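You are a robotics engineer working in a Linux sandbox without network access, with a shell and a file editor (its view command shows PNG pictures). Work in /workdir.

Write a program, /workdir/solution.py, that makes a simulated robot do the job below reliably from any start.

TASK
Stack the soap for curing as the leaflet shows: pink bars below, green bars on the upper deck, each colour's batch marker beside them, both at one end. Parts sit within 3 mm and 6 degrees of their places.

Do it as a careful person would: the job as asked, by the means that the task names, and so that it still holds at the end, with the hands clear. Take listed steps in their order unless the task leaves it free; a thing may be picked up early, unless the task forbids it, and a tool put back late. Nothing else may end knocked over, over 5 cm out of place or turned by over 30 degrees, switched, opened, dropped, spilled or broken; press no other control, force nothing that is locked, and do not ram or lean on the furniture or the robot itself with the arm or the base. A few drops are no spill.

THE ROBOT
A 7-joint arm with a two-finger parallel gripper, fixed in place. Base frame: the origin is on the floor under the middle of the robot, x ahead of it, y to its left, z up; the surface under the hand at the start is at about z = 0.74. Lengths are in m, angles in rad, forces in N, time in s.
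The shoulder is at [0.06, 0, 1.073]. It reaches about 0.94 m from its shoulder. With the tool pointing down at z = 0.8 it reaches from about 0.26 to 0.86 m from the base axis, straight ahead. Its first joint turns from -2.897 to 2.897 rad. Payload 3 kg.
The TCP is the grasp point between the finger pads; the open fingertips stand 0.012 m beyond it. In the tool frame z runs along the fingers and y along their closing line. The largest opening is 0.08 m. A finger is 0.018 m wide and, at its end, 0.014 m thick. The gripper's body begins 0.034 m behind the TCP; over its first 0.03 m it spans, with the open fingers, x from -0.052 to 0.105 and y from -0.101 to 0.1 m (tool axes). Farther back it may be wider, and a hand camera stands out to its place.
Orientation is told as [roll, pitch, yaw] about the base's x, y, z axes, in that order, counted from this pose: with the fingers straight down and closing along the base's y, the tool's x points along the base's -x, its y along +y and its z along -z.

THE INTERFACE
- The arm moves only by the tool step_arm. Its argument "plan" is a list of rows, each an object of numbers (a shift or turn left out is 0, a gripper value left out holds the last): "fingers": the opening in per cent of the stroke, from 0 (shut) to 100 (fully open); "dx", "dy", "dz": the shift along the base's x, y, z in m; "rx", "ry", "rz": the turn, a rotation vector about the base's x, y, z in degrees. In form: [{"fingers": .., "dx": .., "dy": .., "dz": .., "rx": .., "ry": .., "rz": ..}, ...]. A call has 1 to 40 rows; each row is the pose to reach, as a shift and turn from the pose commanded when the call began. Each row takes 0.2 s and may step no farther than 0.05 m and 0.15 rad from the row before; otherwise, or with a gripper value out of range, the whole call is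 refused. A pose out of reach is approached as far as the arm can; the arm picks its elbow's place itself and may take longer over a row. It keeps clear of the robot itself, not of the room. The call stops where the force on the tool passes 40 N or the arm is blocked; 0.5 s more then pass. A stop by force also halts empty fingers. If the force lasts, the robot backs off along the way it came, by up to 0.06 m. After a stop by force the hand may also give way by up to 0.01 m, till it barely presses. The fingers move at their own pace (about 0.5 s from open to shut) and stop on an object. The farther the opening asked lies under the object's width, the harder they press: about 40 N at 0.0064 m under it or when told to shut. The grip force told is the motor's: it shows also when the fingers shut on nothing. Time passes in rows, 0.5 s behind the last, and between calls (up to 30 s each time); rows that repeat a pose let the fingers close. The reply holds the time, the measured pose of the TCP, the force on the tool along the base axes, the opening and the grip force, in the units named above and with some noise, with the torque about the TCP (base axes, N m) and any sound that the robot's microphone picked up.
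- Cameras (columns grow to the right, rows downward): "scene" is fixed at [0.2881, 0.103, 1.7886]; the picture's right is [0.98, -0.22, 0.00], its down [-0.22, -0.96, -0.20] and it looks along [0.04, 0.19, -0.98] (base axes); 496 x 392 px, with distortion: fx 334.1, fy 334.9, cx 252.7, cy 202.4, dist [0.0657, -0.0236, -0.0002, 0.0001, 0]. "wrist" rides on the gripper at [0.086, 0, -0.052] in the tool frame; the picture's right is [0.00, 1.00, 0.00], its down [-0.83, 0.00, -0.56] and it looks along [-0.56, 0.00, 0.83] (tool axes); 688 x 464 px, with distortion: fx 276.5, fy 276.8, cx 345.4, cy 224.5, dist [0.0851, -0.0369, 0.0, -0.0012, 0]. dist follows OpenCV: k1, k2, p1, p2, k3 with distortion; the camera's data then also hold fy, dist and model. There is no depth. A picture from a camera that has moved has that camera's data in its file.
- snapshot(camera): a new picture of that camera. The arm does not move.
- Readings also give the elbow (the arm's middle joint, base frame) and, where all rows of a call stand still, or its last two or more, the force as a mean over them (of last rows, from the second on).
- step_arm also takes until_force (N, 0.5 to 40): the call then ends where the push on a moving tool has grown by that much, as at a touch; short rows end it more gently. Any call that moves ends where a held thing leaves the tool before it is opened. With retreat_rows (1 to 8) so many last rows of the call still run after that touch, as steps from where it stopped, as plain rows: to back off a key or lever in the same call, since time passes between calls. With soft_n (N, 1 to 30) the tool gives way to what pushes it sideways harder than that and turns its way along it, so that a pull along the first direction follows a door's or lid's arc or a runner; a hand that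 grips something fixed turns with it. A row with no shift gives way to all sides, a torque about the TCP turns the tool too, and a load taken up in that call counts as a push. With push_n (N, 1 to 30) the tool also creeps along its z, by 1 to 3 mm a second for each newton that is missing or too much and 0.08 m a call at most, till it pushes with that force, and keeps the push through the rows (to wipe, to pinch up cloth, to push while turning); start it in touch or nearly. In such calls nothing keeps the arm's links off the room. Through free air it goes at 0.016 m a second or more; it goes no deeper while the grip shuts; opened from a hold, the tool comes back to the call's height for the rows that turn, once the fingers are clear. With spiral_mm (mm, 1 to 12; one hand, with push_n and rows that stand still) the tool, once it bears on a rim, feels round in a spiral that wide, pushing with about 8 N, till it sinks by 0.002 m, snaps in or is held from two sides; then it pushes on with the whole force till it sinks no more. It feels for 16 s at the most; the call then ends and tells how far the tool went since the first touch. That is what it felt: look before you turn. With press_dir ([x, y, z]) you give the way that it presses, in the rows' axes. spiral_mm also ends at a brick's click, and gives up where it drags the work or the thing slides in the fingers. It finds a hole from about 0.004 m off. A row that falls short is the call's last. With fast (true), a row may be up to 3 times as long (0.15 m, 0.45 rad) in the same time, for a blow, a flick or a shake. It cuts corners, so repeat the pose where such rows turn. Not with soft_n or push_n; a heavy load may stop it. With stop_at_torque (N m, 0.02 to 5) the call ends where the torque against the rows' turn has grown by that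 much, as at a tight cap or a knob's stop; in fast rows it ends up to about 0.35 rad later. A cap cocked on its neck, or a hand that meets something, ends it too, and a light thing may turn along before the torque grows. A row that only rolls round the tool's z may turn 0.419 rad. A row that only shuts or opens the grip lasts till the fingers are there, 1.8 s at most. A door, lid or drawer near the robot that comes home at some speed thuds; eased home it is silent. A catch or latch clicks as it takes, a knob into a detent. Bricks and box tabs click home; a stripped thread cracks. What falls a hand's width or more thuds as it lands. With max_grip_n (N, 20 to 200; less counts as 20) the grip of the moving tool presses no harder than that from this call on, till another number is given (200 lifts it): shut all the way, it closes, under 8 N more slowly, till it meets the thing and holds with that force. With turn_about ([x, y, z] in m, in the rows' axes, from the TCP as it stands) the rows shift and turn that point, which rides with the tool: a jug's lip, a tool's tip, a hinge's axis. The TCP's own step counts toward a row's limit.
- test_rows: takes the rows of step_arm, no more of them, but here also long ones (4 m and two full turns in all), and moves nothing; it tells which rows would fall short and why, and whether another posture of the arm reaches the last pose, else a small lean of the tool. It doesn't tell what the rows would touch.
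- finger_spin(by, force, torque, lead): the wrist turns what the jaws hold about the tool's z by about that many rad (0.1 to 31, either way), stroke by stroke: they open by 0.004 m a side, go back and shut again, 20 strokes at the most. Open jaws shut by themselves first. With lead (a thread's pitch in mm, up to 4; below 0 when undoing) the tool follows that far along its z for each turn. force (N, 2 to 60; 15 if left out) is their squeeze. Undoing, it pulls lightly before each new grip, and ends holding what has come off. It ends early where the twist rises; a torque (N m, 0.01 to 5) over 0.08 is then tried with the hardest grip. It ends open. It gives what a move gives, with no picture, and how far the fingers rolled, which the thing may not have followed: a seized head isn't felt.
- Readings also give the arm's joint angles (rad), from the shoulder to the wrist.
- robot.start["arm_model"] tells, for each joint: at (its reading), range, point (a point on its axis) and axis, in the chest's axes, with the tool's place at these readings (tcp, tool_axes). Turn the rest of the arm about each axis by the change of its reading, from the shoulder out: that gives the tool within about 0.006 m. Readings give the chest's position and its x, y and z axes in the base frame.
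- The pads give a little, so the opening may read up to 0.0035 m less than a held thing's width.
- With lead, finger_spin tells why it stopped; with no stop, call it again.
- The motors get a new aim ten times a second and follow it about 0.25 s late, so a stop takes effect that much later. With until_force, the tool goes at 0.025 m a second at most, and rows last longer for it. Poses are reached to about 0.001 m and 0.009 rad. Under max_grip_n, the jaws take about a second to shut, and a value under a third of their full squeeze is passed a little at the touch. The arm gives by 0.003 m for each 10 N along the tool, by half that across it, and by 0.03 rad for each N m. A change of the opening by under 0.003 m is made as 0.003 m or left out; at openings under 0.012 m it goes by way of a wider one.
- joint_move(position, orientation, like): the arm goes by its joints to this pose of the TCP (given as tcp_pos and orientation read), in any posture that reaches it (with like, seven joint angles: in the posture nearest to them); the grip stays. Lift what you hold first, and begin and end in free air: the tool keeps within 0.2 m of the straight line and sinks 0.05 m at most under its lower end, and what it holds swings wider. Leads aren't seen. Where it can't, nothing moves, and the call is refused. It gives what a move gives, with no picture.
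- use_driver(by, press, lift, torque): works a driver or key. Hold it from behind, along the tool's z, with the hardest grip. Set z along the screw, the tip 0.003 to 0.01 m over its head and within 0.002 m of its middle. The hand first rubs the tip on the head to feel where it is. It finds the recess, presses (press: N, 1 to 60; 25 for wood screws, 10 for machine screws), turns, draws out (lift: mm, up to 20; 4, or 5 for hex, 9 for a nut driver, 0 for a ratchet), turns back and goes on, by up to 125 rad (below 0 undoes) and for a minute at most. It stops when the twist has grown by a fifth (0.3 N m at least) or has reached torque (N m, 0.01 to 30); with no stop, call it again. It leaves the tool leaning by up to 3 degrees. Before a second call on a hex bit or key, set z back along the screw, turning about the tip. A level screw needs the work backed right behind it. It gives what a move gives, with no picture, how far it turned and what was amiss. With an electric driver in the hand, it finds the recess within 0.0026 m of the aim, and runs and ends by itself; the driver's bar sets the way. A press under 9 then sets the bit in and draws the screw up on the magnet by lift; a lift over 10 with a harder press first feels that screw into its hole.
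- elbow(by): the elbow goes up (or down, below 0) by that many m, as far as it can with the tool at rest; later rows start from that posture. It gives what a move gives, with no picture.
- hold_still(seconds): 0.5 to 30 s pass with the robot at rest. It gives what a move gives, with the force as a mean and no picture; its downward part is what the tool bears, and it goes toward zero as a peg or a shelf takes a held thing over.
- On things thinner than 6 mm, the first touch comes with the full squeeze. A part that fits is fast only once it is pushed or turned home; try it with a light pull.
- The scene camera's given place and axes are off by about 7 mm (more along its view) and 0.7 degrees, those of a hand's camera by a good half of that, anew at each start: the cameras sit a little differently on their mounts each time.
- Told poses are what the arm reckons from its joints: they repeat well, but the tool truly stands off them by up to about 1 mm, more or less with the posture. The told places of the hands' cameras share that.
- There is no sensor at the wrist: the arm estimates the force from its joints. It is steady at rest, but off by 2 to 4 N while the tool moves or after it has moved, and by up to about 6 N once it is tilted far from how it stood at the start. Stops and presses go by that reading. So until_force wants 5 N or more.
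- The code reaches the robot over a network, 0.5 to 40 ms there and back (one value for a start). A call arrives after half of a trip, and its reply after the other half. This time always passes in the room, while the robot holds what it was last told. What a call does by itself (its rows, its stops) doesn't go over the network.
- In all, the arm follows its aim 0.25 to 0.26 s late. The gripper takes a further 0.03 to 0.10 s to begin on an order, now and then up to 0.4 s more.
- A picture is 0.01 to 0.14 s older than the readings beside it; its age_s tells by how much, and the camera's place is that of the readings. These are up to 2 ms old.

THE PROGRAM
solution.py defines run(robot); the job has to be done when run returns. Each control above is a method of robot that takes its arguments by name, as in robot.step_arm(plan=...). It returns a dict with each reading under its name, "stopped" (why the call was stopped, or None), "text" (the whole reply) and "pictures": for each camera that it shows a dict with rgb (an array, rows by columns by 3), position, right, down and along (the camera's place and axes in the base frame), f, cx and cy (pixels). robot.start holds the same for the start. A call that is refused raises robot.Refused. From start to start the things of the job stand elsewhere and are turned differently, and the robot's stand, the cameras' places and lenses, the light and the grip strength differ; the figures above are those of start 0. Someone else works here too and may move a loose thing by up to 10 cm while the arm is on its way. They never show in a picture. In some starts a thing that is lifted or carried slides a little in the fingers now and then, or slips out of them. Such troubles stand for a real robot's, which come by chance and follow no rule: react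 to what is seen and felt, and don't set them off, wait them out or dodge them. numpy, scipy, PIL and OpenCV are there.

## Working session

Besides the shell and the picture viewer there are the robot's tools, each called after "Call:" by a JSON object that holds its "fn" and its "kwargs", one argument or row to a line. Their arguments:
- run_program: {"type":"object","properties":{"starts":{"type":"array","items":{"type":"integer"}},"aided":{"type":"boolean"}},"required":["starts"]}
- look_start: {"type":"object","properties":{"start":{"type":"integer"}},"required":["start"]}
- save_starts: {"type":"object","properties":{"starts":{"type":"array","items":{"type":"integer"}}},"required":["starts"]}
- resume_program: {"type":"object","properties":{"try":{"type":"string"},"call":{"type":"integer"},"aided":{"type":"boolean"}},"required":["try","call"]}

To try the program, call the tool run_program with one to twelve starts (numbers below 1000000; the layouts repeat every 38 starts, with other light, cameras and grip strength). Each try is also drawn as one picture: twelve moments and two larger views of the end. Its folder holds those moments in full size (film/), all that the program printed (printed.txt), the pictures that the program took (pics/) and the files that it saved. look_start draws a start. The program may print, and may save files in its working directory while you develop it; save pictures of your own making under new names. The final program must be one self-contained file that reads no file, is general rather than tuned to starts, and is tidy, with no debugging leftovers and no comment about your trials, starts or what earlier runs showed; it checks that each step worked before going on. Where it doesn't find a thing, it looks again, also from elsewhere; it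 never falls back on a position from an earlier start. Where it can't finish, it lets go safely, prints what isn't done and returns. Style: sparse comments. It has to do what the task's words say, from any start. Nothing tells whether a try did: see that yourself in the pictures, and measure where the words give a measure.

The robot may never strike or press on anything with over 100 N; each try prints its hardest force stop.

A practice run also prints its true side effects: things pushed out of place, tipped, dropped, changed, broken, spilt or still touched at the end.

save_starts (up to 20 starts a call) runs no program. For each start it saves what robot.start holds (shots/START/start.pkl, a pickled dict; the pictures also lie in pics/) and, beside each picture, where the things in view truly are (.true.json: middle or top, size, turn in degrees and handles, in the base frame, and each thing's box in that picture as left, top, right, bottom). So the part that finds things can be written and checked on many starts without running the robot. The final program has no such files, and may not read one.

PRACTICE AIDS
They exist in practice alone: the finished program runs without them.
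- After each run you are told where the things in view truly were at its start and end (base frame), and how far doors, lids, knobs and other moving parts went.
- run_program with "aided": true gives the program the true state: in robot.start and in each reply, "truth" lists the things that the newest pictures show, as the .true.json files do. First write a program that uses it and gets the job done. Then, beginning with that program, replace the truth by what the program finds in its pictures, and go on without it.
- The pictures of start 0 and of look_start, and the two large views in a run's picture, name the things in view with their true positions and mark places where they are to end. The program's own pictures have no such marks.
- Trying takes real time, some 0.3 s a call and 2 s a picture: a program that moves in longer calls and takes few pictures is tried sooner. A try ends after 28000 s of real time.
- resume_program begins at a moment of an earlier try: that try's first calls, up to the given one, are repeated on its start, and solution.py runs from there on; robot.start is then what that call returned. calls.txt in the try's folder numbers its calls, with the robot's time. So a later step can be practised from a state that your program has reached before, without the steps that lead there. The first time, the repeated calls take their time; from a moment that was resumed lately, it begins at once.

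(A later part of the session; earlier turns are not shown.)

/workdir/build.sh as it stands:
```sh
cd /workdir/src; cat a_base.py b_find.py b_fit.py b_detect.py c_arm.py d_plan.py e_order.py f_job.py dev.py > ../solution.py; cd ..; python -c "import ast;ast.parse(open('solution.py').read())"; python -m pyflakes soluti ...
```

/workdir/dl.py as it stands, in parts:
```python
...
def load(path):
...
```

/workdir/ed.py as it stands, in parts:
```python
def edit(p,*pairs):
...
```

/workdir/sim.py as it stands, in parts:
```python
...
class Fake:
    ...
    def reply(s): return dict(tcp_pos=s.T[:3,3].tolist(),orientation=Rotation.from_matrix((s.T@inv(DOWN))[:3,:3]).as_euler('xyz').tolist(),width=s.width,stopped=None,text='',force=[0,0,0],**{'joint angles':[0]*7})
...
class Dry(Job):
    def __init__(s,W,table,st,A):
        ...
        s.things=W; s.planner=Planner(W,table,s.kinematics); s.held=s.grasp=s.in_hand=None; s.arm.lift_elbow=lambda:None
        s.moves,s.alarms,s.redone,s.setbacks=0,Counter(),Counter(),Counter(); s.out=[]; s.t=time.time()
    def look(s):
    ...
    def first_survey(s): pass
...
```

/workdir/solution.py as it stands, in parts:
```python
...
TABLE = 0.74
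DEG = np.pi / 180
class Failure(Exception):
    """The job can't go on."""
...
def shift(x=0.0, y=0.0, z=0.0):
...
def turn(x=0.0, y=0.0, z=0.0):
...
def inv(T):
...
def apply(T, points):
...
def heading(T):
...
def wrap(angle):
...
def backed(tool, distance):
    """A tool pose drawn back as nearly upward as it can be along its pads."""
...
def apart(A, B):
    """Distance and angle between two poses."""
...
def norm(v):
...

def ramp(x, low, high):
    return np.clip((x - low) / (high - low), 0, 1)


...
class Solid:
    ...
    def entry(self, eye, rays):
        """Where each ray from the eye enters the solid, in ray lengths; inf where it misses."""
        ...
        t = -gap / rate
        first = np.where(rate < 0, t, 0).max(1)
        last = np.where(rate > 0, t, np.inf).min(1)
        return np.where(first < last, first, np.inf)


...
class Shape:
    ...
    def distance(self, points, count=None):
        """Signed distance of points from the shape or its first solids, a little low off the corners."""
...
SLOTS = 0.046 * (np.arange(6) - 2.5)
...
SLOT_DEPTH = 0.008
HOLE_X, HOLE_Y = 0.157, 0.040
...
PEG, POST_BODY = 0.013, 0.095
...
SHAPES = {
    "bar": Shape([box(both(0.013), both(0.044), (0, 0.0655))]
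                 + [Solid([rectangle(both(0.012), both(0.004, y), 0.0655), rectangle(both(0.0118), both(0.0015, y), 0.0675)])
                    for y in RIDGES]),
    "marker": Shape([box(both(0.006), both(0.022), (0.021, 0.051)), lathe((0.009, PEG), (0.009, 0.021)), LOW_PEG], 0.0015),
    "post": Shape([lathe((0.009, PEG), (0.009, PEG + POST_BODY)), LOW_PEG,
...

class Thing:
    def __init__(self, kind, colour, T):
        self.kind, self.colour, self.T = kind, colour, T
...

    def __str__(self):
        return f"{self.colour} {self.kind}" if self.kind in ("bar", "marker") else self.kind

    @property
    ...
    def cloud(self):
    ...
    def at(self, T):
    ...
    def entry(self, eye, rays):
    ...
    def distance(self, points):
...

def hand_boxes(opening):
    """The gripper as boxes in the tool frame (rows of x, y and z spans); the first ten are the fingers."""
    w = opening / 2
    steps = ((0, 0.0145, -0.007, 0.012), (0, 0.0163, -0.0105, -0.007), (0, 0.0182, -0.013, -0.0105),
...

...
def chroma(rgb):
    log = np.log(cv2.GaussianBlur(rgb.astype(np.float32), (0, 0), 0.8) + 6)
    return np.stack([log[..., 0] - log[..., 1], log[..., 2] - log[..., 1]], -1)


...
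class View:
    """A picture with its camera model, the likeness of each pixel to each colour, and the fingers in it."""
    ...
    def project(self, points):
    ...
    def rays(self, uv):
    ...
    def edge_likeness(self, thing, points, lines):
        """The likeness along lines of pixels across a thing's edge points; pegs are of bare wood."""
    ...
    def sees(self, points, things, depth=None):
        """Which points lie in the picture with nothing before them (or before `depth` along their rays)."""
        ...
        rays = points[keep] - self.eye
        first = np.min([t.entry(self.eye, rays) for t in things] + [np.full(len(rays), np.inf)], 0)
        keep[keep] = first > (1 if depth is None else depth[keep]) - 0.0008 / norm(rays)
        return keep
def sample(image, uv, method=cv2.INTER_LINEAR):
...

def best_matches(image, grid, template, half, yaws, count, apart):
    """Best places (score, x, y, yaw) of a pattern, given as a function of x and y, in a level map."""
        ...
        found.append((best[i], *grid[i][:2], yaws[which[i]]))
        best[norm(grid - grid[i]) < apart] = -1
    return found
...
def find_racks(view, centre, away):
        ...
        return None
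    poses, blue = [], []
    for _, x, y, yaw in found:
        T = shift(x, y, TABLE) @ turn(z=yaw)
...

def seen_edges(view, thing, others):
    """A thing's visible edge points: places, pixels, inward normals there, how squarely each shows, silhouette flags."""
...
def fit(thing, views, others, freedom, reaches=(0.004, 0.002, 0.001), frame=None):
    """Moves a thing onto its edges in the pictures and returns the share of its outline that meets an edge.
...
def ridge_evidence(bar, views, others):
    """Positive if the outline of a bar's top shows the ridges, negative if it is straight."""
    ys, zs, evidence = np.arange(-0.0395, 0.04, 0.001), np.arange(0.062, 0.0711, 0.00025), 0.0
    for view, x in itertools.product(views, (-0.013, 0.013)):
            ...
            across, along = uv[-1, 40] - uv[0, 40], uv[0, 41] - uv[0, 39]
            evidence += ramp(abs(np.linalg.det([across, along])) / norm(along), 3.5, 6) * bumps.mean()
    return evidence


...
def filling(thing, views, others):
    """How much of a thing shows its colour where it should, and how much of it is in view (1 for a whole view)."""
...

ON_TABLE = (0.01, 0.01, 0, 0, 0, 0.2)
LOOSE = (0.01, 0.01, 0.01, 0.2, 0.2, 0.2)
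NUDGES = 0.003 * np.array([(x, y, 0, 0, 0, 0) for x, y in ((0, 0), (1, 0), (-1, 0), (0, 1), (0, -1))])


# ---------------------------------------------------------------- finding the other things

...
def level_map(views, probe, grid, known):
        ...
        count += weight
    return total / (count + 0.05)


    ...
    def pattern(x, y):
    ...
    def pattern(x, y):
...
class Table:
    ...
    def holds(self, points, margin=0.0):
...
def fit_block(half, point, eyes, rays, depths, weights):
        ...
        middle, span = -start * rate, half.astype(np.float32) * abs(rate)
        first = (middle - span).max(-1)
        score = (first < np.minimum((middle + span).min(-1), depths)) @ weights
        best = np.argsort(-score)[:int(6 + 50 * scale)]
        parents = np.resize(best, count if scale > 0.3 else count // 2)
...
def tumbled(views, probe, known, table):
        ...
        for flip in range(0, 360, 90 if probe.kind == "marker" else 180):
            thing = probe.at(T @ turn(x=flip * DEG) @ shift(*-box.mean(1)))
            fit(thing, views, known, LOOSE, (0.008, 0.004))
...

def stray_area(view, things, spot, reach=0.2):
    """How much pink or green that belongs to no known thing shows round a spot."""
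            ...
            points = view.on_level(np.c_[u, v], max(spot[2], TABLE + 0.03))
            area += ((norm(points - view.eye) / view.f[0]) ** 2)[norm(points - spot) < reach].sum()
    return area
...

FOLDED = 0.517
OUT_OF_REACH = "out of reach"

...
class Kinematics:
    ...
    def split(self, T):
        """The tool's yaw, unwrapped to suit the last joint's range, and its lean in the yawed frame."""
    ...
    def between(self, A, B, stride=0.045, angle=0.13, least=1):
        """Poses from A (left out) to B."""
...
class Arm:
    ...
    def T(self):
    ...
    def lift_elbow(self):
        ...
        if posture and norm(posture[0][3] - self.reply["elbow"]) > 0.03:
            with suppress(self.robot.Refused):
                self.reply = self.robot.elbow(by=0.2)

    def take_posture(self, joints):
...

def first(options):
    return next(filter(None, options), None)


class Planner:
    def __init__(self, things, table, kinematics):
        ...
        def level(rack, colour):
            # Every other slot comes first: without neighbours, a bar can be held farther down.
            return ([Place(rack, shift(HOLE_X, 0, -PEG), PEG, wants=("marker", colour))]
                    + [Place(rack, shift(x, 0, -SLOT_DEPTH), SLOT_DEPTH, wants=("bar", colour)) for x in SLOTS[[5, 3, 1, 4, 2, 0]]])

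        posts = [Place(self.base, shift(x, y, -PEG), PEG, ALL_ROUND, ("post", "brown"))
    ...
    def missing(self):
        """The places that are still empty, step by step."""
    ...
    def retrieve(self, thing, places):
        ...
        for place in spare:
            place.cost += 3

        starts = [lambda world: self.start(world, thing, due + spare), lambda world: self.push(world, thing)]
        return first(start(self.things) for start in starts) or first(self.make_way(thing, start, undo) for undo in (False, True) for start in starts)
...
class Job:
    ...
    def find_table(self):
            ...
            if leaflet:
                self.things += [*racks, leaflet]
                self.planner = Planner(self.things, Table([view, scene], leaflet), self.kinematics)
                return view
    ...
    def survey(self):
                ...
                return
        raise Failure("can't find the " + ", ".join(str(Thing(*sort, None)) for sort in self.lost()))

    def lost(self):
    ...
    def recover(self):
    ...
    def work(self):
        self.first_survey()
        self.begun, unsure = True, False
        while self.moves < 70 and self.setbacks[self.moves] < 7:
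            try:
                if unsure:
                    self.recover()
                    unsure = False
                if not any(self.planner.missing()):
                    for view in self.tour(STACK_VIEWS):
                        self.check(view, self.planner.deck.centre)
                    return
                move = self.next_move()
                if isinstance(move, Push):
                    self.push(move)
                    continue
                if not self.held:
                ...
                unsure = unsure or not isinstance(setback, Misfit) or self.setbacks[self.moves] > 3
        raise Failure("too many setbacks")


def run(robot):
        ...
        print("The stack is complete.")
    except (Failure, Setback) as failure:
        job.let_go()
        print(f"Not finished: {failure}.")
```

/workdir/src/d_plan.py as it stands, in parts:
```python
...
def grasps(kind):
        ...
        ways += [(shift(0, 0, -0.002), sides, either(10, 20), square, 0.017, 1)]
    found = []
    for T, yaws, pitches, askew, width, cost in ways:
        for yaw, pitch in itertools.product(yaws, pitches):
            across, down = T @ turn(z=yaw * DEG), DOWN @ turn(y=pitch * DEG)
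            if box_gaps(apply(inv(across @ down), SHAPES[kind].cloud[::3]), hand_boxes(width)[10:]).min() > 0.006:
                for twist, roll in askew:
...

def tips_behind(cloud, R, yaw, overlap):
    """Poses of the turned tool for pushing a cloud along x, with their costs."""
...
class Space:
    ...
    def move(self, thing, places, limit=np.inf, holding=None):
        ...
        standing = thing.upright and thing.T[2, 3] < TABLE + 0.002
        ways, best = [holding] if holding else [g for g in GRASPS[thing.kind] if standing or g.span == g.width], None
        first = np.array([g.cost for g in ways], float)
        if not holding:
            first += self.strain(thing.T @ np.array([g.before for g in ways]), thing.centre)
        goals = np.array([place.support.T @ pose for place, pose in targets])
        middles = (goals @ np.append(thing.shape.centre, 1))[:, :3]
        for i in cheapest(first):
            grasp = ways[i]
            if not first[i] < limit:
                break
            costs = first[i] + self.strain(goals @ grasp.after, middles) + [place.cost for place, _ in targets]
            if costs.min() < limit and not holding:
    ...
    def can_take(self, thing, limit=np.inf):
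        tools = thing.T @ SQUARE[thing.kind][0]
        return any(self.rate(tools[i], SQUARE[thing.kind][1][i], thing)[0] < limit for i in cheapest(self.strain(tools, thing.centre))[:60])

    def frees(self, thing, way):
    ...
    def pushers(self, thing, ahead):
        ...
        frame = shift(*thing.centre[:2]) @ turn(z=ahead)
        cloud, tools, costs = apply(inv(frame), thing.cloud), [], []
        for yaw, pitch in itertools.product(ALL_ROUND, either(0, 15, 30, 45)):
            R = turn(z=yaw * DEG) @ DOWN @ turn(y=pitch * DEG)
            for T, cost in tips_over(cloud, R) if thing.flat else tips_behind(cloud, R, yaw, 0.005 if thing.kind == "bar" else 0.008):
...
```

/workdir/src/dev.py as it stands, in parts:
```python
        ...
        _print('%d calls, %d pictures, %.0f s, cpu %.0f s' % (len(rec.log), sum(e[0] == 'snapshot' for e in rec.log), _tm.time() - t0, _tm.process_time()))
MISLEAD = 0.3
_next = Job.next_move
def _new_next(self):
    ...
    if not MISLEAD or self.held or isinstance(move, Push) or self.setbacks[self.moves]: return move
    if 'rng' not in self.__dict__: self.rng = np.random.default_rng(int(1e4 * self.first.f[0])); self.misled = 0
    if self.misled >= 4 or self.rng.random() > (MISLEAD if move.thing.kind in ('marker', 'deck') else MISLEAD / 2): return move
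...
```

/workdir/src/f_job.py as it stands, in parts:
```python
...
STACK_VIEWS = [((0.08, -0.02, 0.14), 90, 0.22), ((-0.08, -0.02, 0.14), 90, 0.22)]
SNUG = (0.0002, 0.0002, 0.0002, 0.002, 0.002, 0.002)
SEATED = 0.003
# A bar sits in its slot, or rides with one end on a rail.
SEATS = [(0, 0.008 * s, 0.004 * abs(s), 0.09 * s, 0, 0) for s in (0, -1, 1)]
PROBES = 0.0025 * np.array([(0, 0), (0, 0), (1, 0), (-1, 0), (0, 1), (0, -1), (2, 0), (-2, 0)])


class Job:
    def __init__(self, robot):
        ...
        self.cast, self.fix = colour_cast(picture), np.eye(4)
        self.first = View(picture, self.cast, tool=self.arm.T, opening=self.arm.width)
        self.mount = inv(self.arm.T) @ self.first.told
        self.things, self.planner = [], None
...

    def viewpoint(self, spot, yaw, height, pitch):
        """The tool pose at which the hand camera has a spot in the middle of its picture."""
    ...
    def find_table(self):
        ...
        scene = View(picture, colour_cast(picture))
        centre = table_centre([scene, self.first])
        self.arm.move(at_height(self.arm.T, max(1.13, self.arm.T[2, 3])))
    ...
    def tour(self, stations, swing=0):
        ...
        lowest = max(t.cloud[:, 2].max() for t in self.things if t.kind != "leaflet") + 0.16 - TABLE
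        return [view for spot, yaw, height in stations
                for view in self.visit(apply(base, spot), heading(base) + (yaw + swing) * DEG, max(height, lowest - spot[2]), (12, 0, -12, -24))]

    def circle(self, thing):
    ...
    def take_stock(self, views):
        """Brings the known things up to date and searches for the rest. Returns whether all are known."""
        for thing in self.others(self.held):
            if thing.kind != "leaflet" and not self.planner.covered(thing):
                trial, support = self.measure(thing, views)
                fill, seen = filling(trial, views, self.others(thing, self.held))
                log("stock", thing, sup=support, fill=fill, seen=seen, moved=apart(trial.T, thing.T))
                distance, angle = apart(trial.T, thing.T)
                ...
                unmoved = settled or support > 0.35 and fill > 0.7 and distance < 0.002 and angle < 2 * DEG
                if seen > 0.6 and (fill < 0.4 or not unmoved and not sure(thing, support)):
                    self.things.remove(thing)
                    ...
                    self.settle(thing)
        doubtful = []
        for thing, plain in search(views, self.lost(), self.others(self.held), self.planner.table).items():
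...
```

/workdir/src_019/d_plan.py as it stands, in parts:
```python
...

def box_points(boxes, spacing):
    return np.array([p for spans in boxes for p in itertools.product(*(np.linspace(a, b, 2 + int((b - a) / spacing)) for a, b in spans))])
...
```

```bash
cd /workdir; for f in a_base b_find b_fit b_detect c_arm d_plan e_order f_job; do awk -v f=$f 'length>125 && !/^ *log\(/{print f":"FNR": "$0}' src/$f.py; done
```

```text
a_base:161:     return np.array([p for spans in boxes for p in itertools.product(*(np.linspace(a, b, 2 + int((b - a) / spacing)) for a, b in spans))])
a_base:177:         rows = [row for row, gap in zip(rows, self.distance(np.array([r[0] + 3e-4 * np.array([r[3][:3] - r[4][:3], r[4][:3] - r[3][:3]]) for r in rows]).reshape(-1, 3)).reshape(-1, 2).min(1)) if gap > 0]
a_base:385:         uv = np.stack([x * g + 2 * p1 * xc * yc + p2 * (r + 2 * xc * xc), y * g + p1 * (r + 2 * yc * yc) + 2 * p2 * xc * yc], -1)
b_find:20:     scores = np.array([cv2.filter2D(image, -1, template(*apply(turn(z=-yaw), patch).transpose(2, 0, 1)[:2]).astype(np.float32),
b_find:51:         gaps = np.array([(s + a, b, 0.004) for s in SLOTS for a in (-0.008, 0, 0.008) for b in np.arange(-0.012, 0.013, 0.004)])
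b_fit:27:     colour, like, free = sample(view.smooth, line, cv2.INTER_CUBIC), view.edge_likeness(thing, points, line), sample(view.frame, line)
b_fit:36:     offset = s[best[1]] + 0.25 * np.clip((after[best] - before[best]) / (2 * here[best] - before[best] - after[best] + 1e-6), -1, 1)
b_fit:90:     on_body = np.isfinite(thing.shape.solids[0].entry(apply(inv(thing.T), view.eye), view.rays(line[:, 7]) @ thing.T[:3, :3]))
b_fit:152:         free = view.sees(sheet[-1], others) & np.isinf(bar.entry(view.eye, sheet[-1] - view.eye)) & (sheet[-1, :, 2] > TABLE + 0.005)
b_detect:7:     "bar": [(shift(), 0.0655), (shift(0, 0.033, 0.044) @ turn(x=90 * DEG), 0.088), (shift(-0.033, 0, 0.013) @ turn(y=90 * DEG), 0.026)],
b_detect:136:     votes = sum(sample(cv2.blur(image, (5, 5)), view.project(grid)) for view, image in zip(views, maps)) * table.holds(grid, -0.02)
b_detect:182:     """Looks for things, given as (kind, colour), besides the known ones. Returns each found with whether it was plain to see.
b_detect:229:         v, u = np.nonzero(cv2.erode(((view.like[colour] > 0.7) & (known == 0) & (view.smooth.max(-1) > 50)).astype(np.uint8), np.ones((5, 5))))
c_arm:46:         """Tool poses that turn a flipped wrist back: straight up with the wrist stiff, round a cone, and down to face the table."""
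c_arm:168:             self.reply = self.robot.joint_move(position=self.reply["tcp_pos"], orientation=self.reply["orientation"], like=joints.tolist())
d_plan:10:                       for p in itertools.product(*(np.linspace(a, b, 2 + int((b - a) / 0.03)) for a, b in spans[:2]), spans[2, 1:])])
d_plan:44:     """The shut fingers slide a thing along a level way, from a tool pose given in its frame, to free it or only to gain room."""
d_plan:68:             askew = [(a, b) for a in either(0, 10, 20, 30, 40, 48) for b in either(0, 8, 16, 22, 28) if np.hypot(a / most, b / 30) < 1.02]
d_plan:75:         ways += [(shift(s * 0.009, 0, 0.0255) @ turn(y=s * 90 * DEG), sides, either(0, 15, 30), square, 0.051, 2) for s in (-1, 1)]
d_plan:91:                     span = 2 * abs(apply(inv(before), SHAPES[kind].solids[0].corners)[:, 1]).max() if twist or roll else width
d_plan:101: SQUARE = {kind: [np.array(v) for v in zip(*((g.before, g.width) for g in ways if g.span == g.width))] for kind, ways in GRASPS.items()}
d_plan:172:         options = [(min(extra / 2, *(self.gaps(P, hand_boxes(width + extra)[:10]).min() for P in poses[:3])) + 0.003, width + extra)
d_plan:192:         cost = (lean / 0.55) ** 2 + ramp(slack, 0.012, 0) + (turned / 3) ** 2 + (norm(tools[..., :2, 3] - middles[..., :2]) / 0.04) ** 2
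d_plan:231:         return any(self.rate(tools[i], SQUARE[thing.kind][1][i], thing)[0] < limit for i in cheapest(self.strain(tools, thing.centre))[:60])
d_plan:251:         poses = self.kinematics.between(end, T, 0.012) + [backed(P, rise) for P in (T, end) for rise in (0, 0.02, 0.04, 0.06)]
d_plan:253:         return all(g[:10].min() > 0.0015 and g[10:].min() > TIGHT for g in gaps) and all(map(self.reaches, (T, end, backed(T, 0.06))))
d_plan:261:             for T, cost in tips_over(cloud, R) if thing.flat else tips_behind(cloud, R, yaw, 0.005 if thing.kind == "bar" else 0.008):
d_plan:273:         """The handiest way of pushing a thing along one of its axes, to where it can be taken or else has most room, or None."""
d_plan:278:         costs = np.where(self.slides(thing, ways) & (lengths > 0.02), lengths + 0.1 * abs(wrap(4 * (angles - axes[0])) / 4)[:, None], np.inf)
d_plan:282:         tools = [self.pushers(thing, ahead) if np.isfinite(part).any() else [] for ahead, part in zip(axes, np.split(costs, 4))]
d_plan:296:             return (self.sweeps(thing.T @ move.tool, move.way) and self.slides(thing, np.linspace(0, move.way, 20)[None]).all()
d_plan:300:                 and self.rate(move.goal @ grasp.after, grasp.width, there)[0] < np.inf and (not move.then or self.allows(move.then)))
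d_plan:327:                 return gap(T, TABLE + 0.06, 0.008) > min(0.018, *(gaps - 0.002 + easing * norm(np.array(ends)[:, :3, 3] - T[:3, 3])))
e_order:17:                     + [Place(rack, shift(x, 0, -SLOT_DEPTH), SLOT_DEPTH, wants=("bar", colour)) for x in SLOTS[[5, 3, 1, 4, 2, 0]]])
e_order:64:             place.poses = [T @ S for T in place.poses for S in rests if thing.at(self.table.T @ T @ S).distance(near).min(initial=1) > 0.012]
e_order:84:         """The first move of bringing a thing to one of the places, if need be by way of stops in ever handier resting poses."""
e_order:125:         return (first(self.park(self.things, t, out_of_way) for t in blockers) or first(self.push(self.things, t) for t in blockers)
e_order:126:                 or first(self.make_way(t, lambda world: self.park(world, t, out_of_way), undo, thing) for t in blockers if not wanted))
e_order:136:         return first(start(self.things) for start in starts) or first(self.make_way(thing, start, undo) for undo in (False, True) for start in starts)
e_order:159:         """A move that puts the held thing down: in a resting pose, or else as it hangs and from as low as the hand can go."""
e_order:191:                 or first(self.retrieve(thing, places) for thing, _ in pairs) or first(self.stir(thing) for thing, _ in pairs))
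f_job:37:         return View(self.robot.snapshot(camera="wrist")["pictures"]["wrist"], self.cast, self.fix, self.arm.T, self.arm.width)
f_job:90:                 for view in self.visit(apply(base, spot), heading(base) + (yaw + swing) * DEG, max(height, lowest - spot[2]), (12, 0, -12, -24))]
f_job:156:                 elif support > 0.5 and (distance > 0.005 or angle > 6 * DEG and thing.kind != "post") or not settled and thing is not self.planner.base:
f_job:182:             if thing.kind != "leaflet" and not self.planner.covered(thing) and norm(thing.centre - spot) < 0.15 + thing.shape.radius:
f_job:184:                 if seen > 0.4 and fill < 0.25 and fit(thing.at(thing.T), [view], self.others(thing), SNUG, (0.002, 0.001)) < 0.4:
f_job:307:             self.arm.follow([T] * 6 + self.kinematics.between(T, shift(*move.way) @ T, 0.014), push_n=8, press_dir=[0, 0, -1])
f_job:355:             if opening is None or apart(planned, self.in_hand)[1] > 12 * DEG or thing.awry and place.depth and thing.kind == "bar":
f_job:386:         if not thing.done or crooked and self.redone[thing] < 2 and self.planner.direct(self.others(thing), found, [thing.place]):
```

```bash
cd /workdir; cp -r src src_040; cat > /tmp/e.py <<'E'
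from ed import edit
import re
edit('a_base',
'''    return np.array([p for spans in boxes for p in itertools.product(*(np.linspace(a, b, 2 + int((b - a) / spacing)) for a, b in spans))])
''','''    return np.array([p for spans in boxes for p in itertools.product(*(ticks(a, b, spacing) for a, b in spans))])
''',
'''def box_points(''','''def ticks(a, b, spacing):
    return np.linspace(a, b, 2 + int((b - a) / spacing))


def box_points(''',
'''        rows = [row for row, gap in zip(rows, self.distance(np.array([r[0] + 3e-4 * np.array([r[3][:3] - r[4][:3], r[4][:3] - r[3][:3]]) for r in rows]).reshape(-1, 3)).reshape(-1, 2).min(1)) if gap > 0]
''','''        beside = np.array([p + 3e-4 * s * (f - g)[:3] for p, _, _, f, g, _ in rows for s in (1, -1)])
        rows = list(itertools.compress(rows, self.distance(beside).reshape(-1, 2).min(1) > 0))
''',
'''        uv = np.stack([x * g + 2 * p1 * xc * yc + p2 * (r + 2 * xc * xc), y * g + p1 * (r + 2 * yc * yc) + 2 * p2 * xc * yc], -1)
        return np.clip(uv * self.f + self.c, -2e4, 2e4)
''','''        u = x * g + 2 * p1 * xc * yc + p2 * (r + 2 * xc * xc)
        v = y * g + p1 * (r + 2 * yc * yc) + 2 * p2 * xc * yc
        return np.clip(np.stack([u, v], -1) * self.f + self.c, -2e4, 2e4)
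''',
'''    log = np.log(cv2.GaussianBlur(rgb.astype(np.float32), (0, 0), 0.8) + 6)
    return np.stack([log[..., 0] - log[..., 1], log[..., 2] - log[..., 1]], -1)
''','''    levels = np.log(cv2.GaussianBlur(rgb.astype(np.float32), (0, 0), 0.8) + 6)
    return np.stack([levels[..., 0] - levels[..., 1], levels[..., 2] - levels[..., 1]], -1)
''',
'''        first = np.where(rate < 0, t, 0).max(1)
        last = np.where(rate > 0, t, np.inf).min(1)
        return np.where(first < last, first, np.inf)
''','''        enters, leaves = np.where(rate < 0, t, 0).max(1), np.where(rate > 0, t, np.inf).min(1)
        return np.where(enters < leaves, enters, np.inf)
''',
'''        first = np.min([t.entry(self.eye, rays) for t in things] + [np.full(len(rays), np.inf)], 0)
        keep[keep] = first > ''','''        nearest = np.min([t.entry(self.eye, rays) for t in things] + [np.full(len(rays), np.inf)], 0)
        keep[keep] = nearest > ''',
'''def hand_boxes(opening):
    """The gripper as boxes in the tool frame (rows of x, y and z spans); the first ten are the fingers."""
''','''FINGERS, BODY = slice(10), slice(10, None)


def hand_boxes(opening):
    """The gripper as boxes in the tool frame (rows of x, y and z spans): its FINGERS, then its BODY."""
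''',
'''def ramp(x, low, high):''','''def first(options):
    return next(filter(None, options), None)


def ramp(x, low, high):''')
edit('b_find',
'''half, yaws, count, apart):''','''half, yaws, count, spacing):''','''< apart] = -1''','''< spacing] = -1''',
'''    scores = np.array([cv2.filter2D(image, -1, template(*apply(turn(z=-yaw), patch).transpose(2, 0, 1)[:2]).astype(np.float32),
                                    borderType=cv2.BORDER_CONSTANT) for yaw in yaws])
''','''    kernels = (pattern(*apply(turn(z=-yaw), patch).transpose(2, 0, 1)[:2]).astype(np.float32) for yaw in yaws)
    scores = np.array([cv2.filter2D(image, -1, kernel, borderType=cv2.BORDER_CONSTANT) for kernel in kernels])
''','grid, template, half','grid, pattern, half',
'''    poses, blue = [], []
''','''    # The table shows through the deck, but not through the base.
    gaps = [(s + a, b, 0.004) for s in SLOTS for a in (-0.008, 0, 0.008) for b in np.arange(-0.012, 0.013, 0.004)]
    poses, blue = [], []
''',
'''        gaps = np.array([(s + a, b, 0.004) for s in SLOTS for a in (-0.008, 0, 0.008) for b in np.arange(-0.012, 0.013, 0.004)])
''','')
edit('b_fit',
'''    colour, like, free = sample(view.smooth, line, cv2.INTER_CUBIC), view.edge_likeness(thing, points, line), sample(view.frame, line)
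''','''    colour, free = sample(view.smooth, line, cv2.INTER_CUBIC), sample(view.frame, line)
    like = view.edge_likeness(thing, points, line)
''',
'''    offset = s[best[1]] + 0.25 * np.clip((after[best] - before[best]) / (2 * here[best] - before[best] - after[best] + 1e-6), -1, 1)
''','''    bend = 2 * here[best] - before[best] - after[best] + 1e-6
    offset = s[best[1]] + 0.25 * np.clip((after[best] - before[best]) / bend, -1, 1)
''',
'''    on_body = np.isfinite(thing.shape.solids[0].entry(apply(inv(thing.T), view.eye), view.rays(line[:, 7]) @ thing.T[:3, :3]))
''','''    rays = view.rays(line[:, 7]) @ thing.T[:3, :3]
    on_body = np.isfinite(thing.shape.solids[0].entry(apply(inv(thing.T), view.eye), rays))
''',
'''        free = view.sees(sheet[-1], others) & np.isinf(bar.entry(view.eye, sheet[-1] - view.eye)) & (sheet[-1, :, 2] > TABLE + 0.005)
''','''        top = sheet[-1]
        free = view.sees(top, others) & np.isinf(bar.entry(view.eye, top - view.eye)) & (top[:, 2] > TABLE + 0.005)
''',
'ys, zs, evidence = ','ys, zs, total = ','            evidence += ramp','            total += ramp','    return evidence\n','    return total\n',
'''

ON_TABLE = (0.01, 0.01, 0, 0, 0, 0.2)
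LOOSE = (0.01, 0.01, 0.01, 0.2, 0.2, 0.2)
NUDGES = 0.003 * np.array([(x, y, 0, 0, 0, 0) for x, y in ((0, 0), (1, 0), (-1, 0), (0, 1), (0, -1))])
''','',
'''def seen_edges(''','''SNUG = (0.0002, 0.0002, 0.0002, 0.002, 0.002, 0.002)
ON_TABLE = (0.01, 0.01, 0, 0, 0, 0.2)
LOOSE = (0.01, 0.01, 0.01, 0.2, 0.2, 0.2)
NUDGES = 0.003 * np.array([(x, y, 0, 0, 0, 0) for x, y in ((0, 0), (1, 0), (-1, 0), (0, 1), (0, -1))])


def seen_edges(''')
edit('b_detect',
''' 0.088), (shift(-0.033''',''' 0.088),
            (shift(-0.033''',
'''    votes = sum(sample(cv2.blur(image, (5, 5)), view.project(grid)) for view, image in zip(views, maps)) * table.holds(grid, -0.02)
    box = np.c_[probe.shape.low, probe.shape.high] if len(probe.shape.holes) else probe.shape.boxes[0]
    half = (box[:, 1] - box[:, 0]) / 2
''','''    votes = sum(sample(cv2.blur(image, (5, 5)), view.project(grid)) for view, image in zip(views, maps))
    votes *= table.holds(grid, -0.02)
    block = np.c_[probe.shape.low, probe.shape.high] if len(probe.shape.holes) else probe.shape.boxes[0]
    half = (block[:, 1] - block[:, 0]) / 2
''','shift(*-box.mean(1))','shift(*-block.mean(1))',
'''        first = (middle - span).max(-1)
        score = (first < np.minimum((middle + span).min(-1), depths)) @ weights
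''','''        score = ((middle - span).max(-1) < np.minimum((middle + span).min(-1), depths)) @ weights
''',
'''    """Looks for things, given as (kind, colour), besides the known ones. Returns each found with whether it was plain to see.
''','''    """Looks for more things, given as (kind, colour). Returns each one found, with whether it was plain to see.
''',
'''        v, u = np.nonzero(cv2.erode(((view.like[colour] > 0.7) & (known == 0) & (view.smooth.max(-1) > 50)).astype(np.uint8), np.ones((5, 5))))
''','''        stray = (view.like[colour] > 0.7) & (known == 0) & (view.smooth.max(-1) > 50)
        v, u = np.nonzero(cv2.erode(stray.astype(np.uint8), np.ones((5, 5))))
''','def stray_area(view, things, spot, reach=0.2):','def stray_area(view, things, spot):','spot) < reach].sum()','spot) < 0.2].sum()')
edit('c_arm',
'''straight up with the wrist stiff, round a cone, and down to face the table.''','''up with the wrist stiff, round a cone, and down to face the table.''',
'''        with suppress(self.robot.Refused):
            self.reply = self.robot.joint_move(position=self.reply["tcp_pos"], orientation=self.reply["orientation"], like=joints.tolist())
''','''        position, orientation = self.reply["tcp_pos"], self.reply["orientation"]
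        with suppress(self.robot.Refused):
            self.reply = self.robot.joint_move(position=position, orientation=orientation, like=joints.tolist())
''','''FOLDED = 0.517
''','''FOLDED = 0.517  # the slack at which the elbow can bend no farther
''')
edit('d_plan',
'''itertools.product(*(np.linspace(a, b, 2 + int((b - a) / 0.03)) for a, b in spans[:2]), spans[2, 1:])])''','''itertools.product(ticks(*spans[0], 0.03), ticks(*spans[1], 0.03), spans[2, 1:])])''',
'''    """The shut fingers slide a thing along a level way, from a tool pose given in its frame, to free it or only to gain room."""''',
'''    """The shut fingers, at a pose in a thing's frame, slide it along a level way, to free it or only to gain room."""''',
'''            askew = [(a, b) for a in either(0, 10, 20, 30, 40, 48) for b in either(0, 8, 16, 22, 28) if np.hypot(a / most, b / 30) < 1.02]
''','''            askew = [(a, b) for a in either(0, 10, 20, 30, 40, 48) for b in either(0, 8, 16, 22, 28)
                     if np.hypot(a / most, b / 30) < 1.02]
''',
'''square, 0.051, 2) for s in (-1, 1)]''','''square, 0.051, 2)
                 for s in (-1, 1)]''',
'''    found = []
    for T, yaws''','''    found, shape = [], SHAPES[kind]
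    for T, yaws''','SHAPES[kind].cloud[::3]','shape.cloud[::3]','SHAPES[kind].solids[0].corners','shape.solids[0].corners',
'''SQUARE = {kind: [np.array(v) for v in zip(*((g.before, g.width) for g in ways if g.span == g.width))] for kind, ways in GRASPS.items()}
''','''SQUARE = {kind: [g for g in ways if g.span == g.width] for kind, ways in GRASPS.items()}
SQUARE_TOOLS = {kind: np.array([g.before for g in ways]) for kind, ways in SQUARE.items()}
''',
'''        options = [(min(extra / 2, *(self.gaps(P, hand_boxes(width + extra)[:10]).min() for P in poses[:3])) + 0.003, width + extra)
                   for extra in (min(0.016, 0.08 - width), 0.010, 0.0045)]
        return min(room, max(options)[0]), max(options)[1]
''','''        spare, extra = max((min(e / 2, *(self.gaps(P, hand_boxes(width + e)[:10]).min() for P in poses[:3])), e)
                           for e in (min(0.016, 0.08 - width), 0.010, 0.0045))
        return min(room, spare + 0.003), width + extra
''',
'''        cost = (lean / 0.55) ** 2 + ramp(slack, 0.012, 0) + (turned / 3) ** 2 + (norm(tools[..., :2, 3] - middles[..., :2]) / 0.04) ** 2
''','''        lever = norm(tools[..., :2, 3] - middles[..., :2])
        cost = (lean / 0.55) ** 2 + ramp(slack, 0.012, 0) + (turned / 3) ** 2 + (lever / 0.04) ** 2
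''',
'''        ways, best = [holding] if holding else [g for g in GRASPS[thing.kind] if standing or g.span == g.width], None
        first = np.array([g.cost for g in ways], float)
        if not holding:
            first += self''','''        ways, best = [holding] if holding else (GRASPS if standing else SQUARE)[thing.kind], None
        taking = np.array([g.cost for g in ways], float)
        if not holding:
            taking += self''','cheapest(first):','cheapest(taking):','if not first[i] < limit','if not taking[i] < limit','costs = first[i] +','costs = taking[i] +',
'''        tools = thing.T @ SQUARE[thing.kind][0]
        return any(self.rate(tools[i], SQUARE[thing.kind][1][i], thing)[0] < limit for i in cheapest(self.strain(tools, thing.centre))[:60])
''','''        ways, tools = SQUARE[thing.kind], thing.T @ SQUARE_TOOLS[thing.kind]
        handiest = cheapest(self.strain(tools, thing.centre))[:60]
        return any(self.rate(tools[i], ways[i].width, thing)[0] < limit for i in handiest)
''',
'''        poses = self.kinematics.between(end, T, 0.012) + [backed(P, rise) for P in (T, end) for rise in (0, 0.02, 0.04, 0.06)]
        gaps = (self.gaps(P, shut) for P in poses)
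        return all(g[:10].min() > 0.0015 and g[10:].min() > TIGHT for g in gaps) and all(map(self.reaches, (T, end, backed(T, 0.06))))
''','''        over = [backed(P, rise) for P in (T, end) for rise in (0, 0.02, 0.04, 0.06)]
        gaps = (self.gaps(P, shut) for P in self.kinematics.between(end, T, 0.012) + over)
        return (all(g[:10].min() > 0.0015 and g[10:].min() > TIGHT for g in gaps)
                and all(map(self.reaches, (T, end, backed(T, 0.06)))))
''',
'''        cloud, tools, costs = apply(inv(frame), thing.cloud), [], []
''','''        cloud, tools, costs = apply(inv(frame), thing.cloud), [], []
        overlap = 0.005 if thing.kind == "bar" else 0.008
''','''yaw, 0.005 if thing.kind == "bar" else 0.008):''','''yaw, overlap):''',
'''"""The handiest way of pushing a thing along one of its axes, to where it can be taken or else has most room, or None."""''',
'''"""The handiest push about along a thing's axes, to where it can be taken or else has most room, or None."""''',
'''        costs = np.where(self.slides(thing, ways) & (lengths > 0.02), lengths + 0.1 * abs(wrap(4 * (angles - axes[0])) / 4)[:, None], np.inf)
''','''        askew = abs(wrap(4 * (angles - axes[0])) / 4)
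        costs = np.where(self.slides(thing, ways) & (lengths > 0.02), lengths + 0.1 * askew[:, None], np.inf)
''',
'''if np.isfinite(part).any() else [] for ahead, part in zip(axes, np.split(costs, 4))]''','''if np.isfinite(part).any() else []
                 for ahead, part in zip(axes, np.split(costs, 4))]''',
'''move.way) and self.slides(thing, np''','''move.way)
                    and self.slides(thing, np''',
'''[0] < np.inf and (not move.then or''','''[0] < np.inf
                and (not move.then or''',
'''                return gap(T, TABLE + 0.06, 0.008) > min(0.018, *(gaps - 0.002 + easing * norm(np.array(ends)[:, :3, 3] - T[:3, 3])))
''','''                eased = gaps - 0.002 + easing * norm(np.array(ends)[:, :3, 3] - T[:3, 3])
                return gap(T, TABLE + 0.06, 0.008) > min(0.018, *eased)
''')
s=open('src/d_plan.py').read(); s=s.replace('[:10]','[FINGERS]').replace('[10:]','[BODY]'); open('src/d_plan.py','w').write(s)
edit('e_order','''def first(options):
    return next(filter(None, options), None)


''','',
'''            return ([Place(rack, shift(HOLE_X, 0, -PEG), PEG, wants=("marker", colour))]
                    + [Place(rack, shift(x, 0, -SLOT_DEPTH), SLOT_DEPTH, wants=("bar", colour)) for x in SLOTS[[5, 3, 1, 4, 2, 0]]])
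''','''            slots = SLOTS[[5, 3, 1, 4, 2, 0]]
            return ([Place(rack, shift(HOLE_X, 0, -PEG), PEG, wants=("marker", colour))]
                    + [Place(rack, shift(x, 0, -SLOT_DEPTH), SLOT_DEPTH, wants=("bar", colour)) for x in slots])
''',
'''for S in rests if thing.at(''','''for S in rests
                           if thing.at(''',
'''"""The first move of bringing a thing to one of the places, if need be by way of stops in ever handier resting poses."""''',
'''"""The first move of bringing a thing to one of the places, if need be by stops in ever handier resting poses."""''',
'''        return (first(self.park(self.things, t, out_of_way) for t in blockers) or first(self.push(self.things, t) for t in blockers)
                or first(self.make_way(t, lambda world: self.park(world, t, out_of_way), undo, thing) for t in blockers if not wanted))
''','''        return (first(self.park(self.things, t, out_of_way) for t in blockers)
                or first(self.push(self.things, t) for t in blockers)
                or first(self.make_way(t, lambda world: self.park(world, t, out_of_way), undo, thing)
                         for t in blockers if not wanted))
''',
'''            place.cost += 3

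''','''            place.cost += 3
''',
'''        return first(start(self.things) for start in starts) or first(self.make_way(thing, start, undo) for undo in (False, True) for start in starts)
''','''        return (first(start(self.things) for start in starts)
                or first(self.make_way(thing, start, undo) for undo in (False, True) for start in starts))
''',
'''"""A move that puts the held thing down: in a resting pose, or else as it hangs and from as low as the hand can go."""''',
'''"""A move that puts the held thing down: in a resting pose, or else as it hangs and as low as the hand can go."""''',
'''for thing, _ in pairs) or first(self.stir''','''for thing, _ in pairs)
                or first(self.stir''')
edit('f_job',
'''SNUG = (0.0002, 0.0002, 0.0002, 0.002, 0.002, 0.002)
''','',
'''PROBES = 0.0025''','''# Where a thing is tried next when it misses its hole.
PROBES = 0.0025''',
'''        return View(self.robot.snapshot(camera="wrist")["pictures"]["wrist"], self.cast''','''        picture = self.robot.snapshot(camera="wrist")["pictures"]["wrist"]
        return View(picture, self.cast''',
'''        return [view for spot, yaw, height in stations
                for view in self.visit(apply(base, spot), heading(base) + (yaw + swing) * DEG, max(height, lowest - spot[2]), (12, 0, -12, -24))]
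''','''        views = []
        for spot, yaw, height in stations:
            facing = heading(base) + (yaw + swing) * DEG
            views += self.visit(apply(base, spot), facing, max(height, lowest - spot[2]), (12, 0, -12, -24))
        return views
''',
'''                if seen > 0.6 and (fill''','''                displaced = support > 0.5 and (distance > 0.005 or angle > 6 * DEG and thing.kind != "post")
                if seen > 0.6 and (fill''',
'''elif support > 0.5 and (distance > 0.005 or angle > 6 * DEG and thing.kind != "post") or not settled''','''elif displaced or not settled''',
'''        for thing in self.others(self.held):
            if thing.kind != "leaflet" and not self.planner.covered(thing) and norm(thing.centre - spot) < 0.15 + thing.shape.radius:
                fill, seen = filling(thing, [view], self.others(thing))
                if seen > 0.4 and fill < 0.25 and fit(thing.at(thing.T), [view], self.others(thing), SNUG, (0.002, 0.001)) < 0.4:
''','''        for thing in self.in_view():
            if norm(thing.centre - spot) < 0.15 + thing.shape.radius:
                others = self.others(thing)
                fill, seen = filling(thing, [view], others)
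                if seen > 0.4 and fill < 0.25 and fit(thing.at(thing.T), [view], others, SNUG, (0.002, 0.001)) < 0.4:
''',
'''    def viewpoint(''','''    def in_view(self):
        return [t for t in self.others(self.held) if t.kind != "leaflet" and not self.planner.covered(t)]

    def viewpoint(''',
'''            self.arm.follow([T] * 6 + self.kinematics.between(T, shift(*move.way) @ T, 0.014), push_n=8, press_dir=[0, 0, -1])
''','''            rows = [T] * 6 + self.kinematics.between(T, shift(*move.way) @ T, 0.014)
            self.arm.follow(rows, push_n=8, press_dir=[0, 0, -1])
''',
'''            if opening is None or apart(planned, self.in_hand)[1] > 12 * DEG or thing.awry and place.depth and thing.kind == "bar":
''','''            turned = apart(planned, self.in_hand)[1] > 12 * DEG
            if opening is None or turned or thing.awry and place.depth and thing.kind == "bar":
''',
'''        if not thing.done or crooked and self.redone[thing] < 2 and self.planner.direct(self.others(thing), found, [thing.place]):
''','''        redo = crooked and self.redone[thing] < 2
        if not thing.done or redo and self.planner.direct(self.others(thing), found, [thing.place]):
''','self.first = View','self.start_view = View','self.first.told','self.start_view.told','[scene, self.first]','[scene, self.start_view]')
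s=open('src/f_job.py').read()
a=s.index('''        for thing in self.others(self.held):
            if thing.kind != "leaflet" and not self.planner.covered(thing):
                trial'''); b=s.index('        doubtful = []')
body=s[a:b].splitlines(True)
s=s[:a]+'        for thing in self.in_view():\n'+''.join(l[4:] for l in body[2:])+s[b:]
open('src/f_job.py','w').write(s)
s=open('src/dev.py').read().replace('self.first.f[0]','self.start_view.f[0]'); open('src/dev.py','w').write(s)
E
python /tmp/e.py; sh build.sh; cat > replay.py <<'E'
# does solution.py make the same calls as a logged try?  python replay.py RUN [final]
import sys,os,pickle,cv2,numpy as np,time
run=sys.argv[1]; L=pickle.load(open(f'/workdir/runs/{run}/log.pkl','rb'))
def fat(r):
    r=dict(r); r.pop('state',None); r['pictures']={k:{a:(cv2.imdecode(b,1) if a=='rgb' else b) for a,b in p.items()} for k,p in r.get('pictures',{}).items()}; return r
def flat(o): return [x for k in sorted(o) for x in flat(o[k])] if isinstance(o,dict) else [x for v in o for x in flat(v)] if isinstance(o,(list,tuple)) else [] if isinstance(o,str) else [o]
class Differs(BaseException): pass
class R:
    class Refused(Exception): pass
    start=fat(L[0][2]); i=0
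    def __getattr__(s,n):
        def call(**kw):
            if R.i+1>=len(L): raise Differs('goes on')
            name,k,r=L[R.i+1]
            if name!=n and n in('elbow','joint_move'): raise R.Refused('')
            R.i+=1; a,b=flat(kw),flat(k)
            if name!=n or len(a)!=len(b) or np.abs(np.subtract(a,b)).max(initial=0)>2e-3: raise Differs(f'call {R.i} {n} {name} {len(a)} {len(b)}')
            return fat(r)
        return call
G={}; exec(compile(open('/workdir/solution.py').read(),'solution.py','exec'),G); os.chdir('/tmp'); t=time.time()
try: G['run'](R()); print(run,'same',R.i,len(L)-1,round(time.time()-t))
except Differs as e: print(run,'DIFFERS',e)
E
export OMP_NUM_THREADS=1 OPENBLAS_NUM_THREADS=1; (python replay.py 040_start383 | tail -2) & (python replay.py 040_start385 | tail -2); wait
```

```text
484 calls, 152 pictures, 119 s, cpu 119 s
040_start385 same 483 483 119
469 calls, 141 pictures, 153 s, cpu 153 s
040_start383 same 468 468 153
```

```bash
cd /workdir; cat > /tmp/e.py <<'E'
from ed import edit
edit('f_job','''                self.things += [*racks, leaflet]
''','''                self.things = [*racks, leaflet]
''','''        self.first_survey()
        self.begun, unsure = True, False
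        while self.moves < 70 and self.setbacks[self.moves] < 7:
            try:
                if unsure:
                    self.recover()
                    unsure = False
''','''        unsure = False
        while self.moves < 70 and self.setbacks[self.moves] < 7:
            try:
                if not self.begun:
                    self.first_survey()
                elif unsure:
                    self.recover()
                self.begun, unsure = True, False
''','''        raise Failure("too many setbacks")
''','''        raise Failure("there were too many setbacks")

    def undone(self):
        if self.planner is None:
            return "the whole stack"
        counts = Counter(name(*place.wants) for places in self.planner.missing() for place in places)
        return ", ".join(f"{count} x {part}" for part, count in counts.items()) or "the last check"
''','''    except (Failure, Setback) as failure:
        job.let_go()
        print(f"Not finished: {failure}.")
''','''    except Exception as error:
        job.let_go()
        print(f"Stopped: {error}. Not done: {job.undone()}.")
''','''", ".join(str(Thing(*sort, None)) for sort in self.lost())''','''", ".join(name(*sort) for sort in self.lost())''')
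edit('a_base','''        return f"{self.colour} {self.kind}" if self.kind in ("bar", "marker") else self.kind
''','''        return name(self.kind, self.colour)
''','''class Thing:
''','''def name(kind, colour):
    return f"{colour} {kind}" if kind in ("bar", "marker") else kind


class Thing:
''')
import re
for f in('a_base','f_job'):
    s=open(f'src/{f}.py').read()
    s=s.replace('def name(kind','def label(kind').replace('return name(self.kind','return label(self.kind').replace('name(*place.wants)','label(*place.wants)').replace('name(*sort)','label(*sort)')
    open(f'src/{f}.py','w').write(s)
s=open('src/dev.py').read().replace('MISLEAD = 0.3','MISLEAD = 0'); open('src/dev.py','w').write(s)
s=open('sim.py').read().replace('s.out=[]; s.t','s.begun=True; s.out=[]; s.t'); open('sim.py','w').write(s)
E
python /tmp/e.py; python final.py; cat > undef.py <<'E'
import symtable,builtins,sys
s=open('/workdir/solution.py').read(); top=symtable.symtable(s,'s','exec')
G={x.get_name() for x in top.get_symbols() if x.is_assigned() or x.is_imported() or x.is_namespace()}; used=set()
def walk(t):
    for x in t.get_symbols():
        if x.is_referenced() and (x.is_global() or t is top):
            used.add(x.get_name())
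            if x.get_name() not in G and not hasattr(builtins,x.get_name()): print('undefined',x.get_name(),t.get_name())
        if t is not top and t.get_type()!='class' and x.is_local() and x.get_name() in G and top.lookup(x.get_name()).is_namespace(): print('shadows',x.get_name(),t.get_name())
    for c in t.get_children(): walk(c)
walk(top); print('unused',G-used)
E
python undef.py; awk 'length>125' solution.py | wc -l; sed -n 1,60p solution.py | head -5; grep -n "#" solution.py | grep -v "# ------"
```

```text
shadows rack level
shadows rack find_again
unused {'grasps', 'run'}
0
"""Builds the soap curing stack in the leaflet's order: pink bars and marker, posts, deck, green bars and marker.

Poses are 4x4 matrices in the base frame, lengths in m, angles in rad.
"""
import itertools
183:        # Where solids adjoin there is no edge.
229:# A rack's origin is the middle of its top; every other origin is the middle of the foot, with x across the thickness.
349:    # hue and half its width in degrees, and the saturations between which the likeness rises
368:        # Overexposure washes out both the colour and the cast.
501:    # The table shows through the deck, but not through the base.
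662:# The evidence per pixel of outline from which a pose in the hand is believed, and from which the search ends.
700:        # Changes too small to tell are left out.
743:# Resting poses on the table, the handiest first, each with the height at which it is looked for.
844:    # Gaps, labels and glare within a patch of the colour belong to it.
976:FOLDED = 0.517  # the slack at which the elbow can bend no farther
1119:            # The commanded pose isn't told: it is tracked from the rows and, in free air, pulled toward the readings.
1171:# The tool's pose in the thing's frame and the room that the thing takes between the fingers, before and after they shut.
1249:        # Either end can become the top.
1314:        # The forearm bulges to one side.
1580:            # Every other slot comes first: without neighbours, a bar can be held farther down.
1771:# A spot to look at (from the middle of the base's foot), the way to face in degrees, and the camera's height over it.
1777:# A bar sits in its slot, or rides with one end on a rail.
1779:# Where a thing is tried next when it misses its hole.
1796:    # -- looking
1855:        # A lost thing may lie on top of the others.
1984:    # -- moving
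2092:        # A touch at speed would swivel a marker in the fingers.
```

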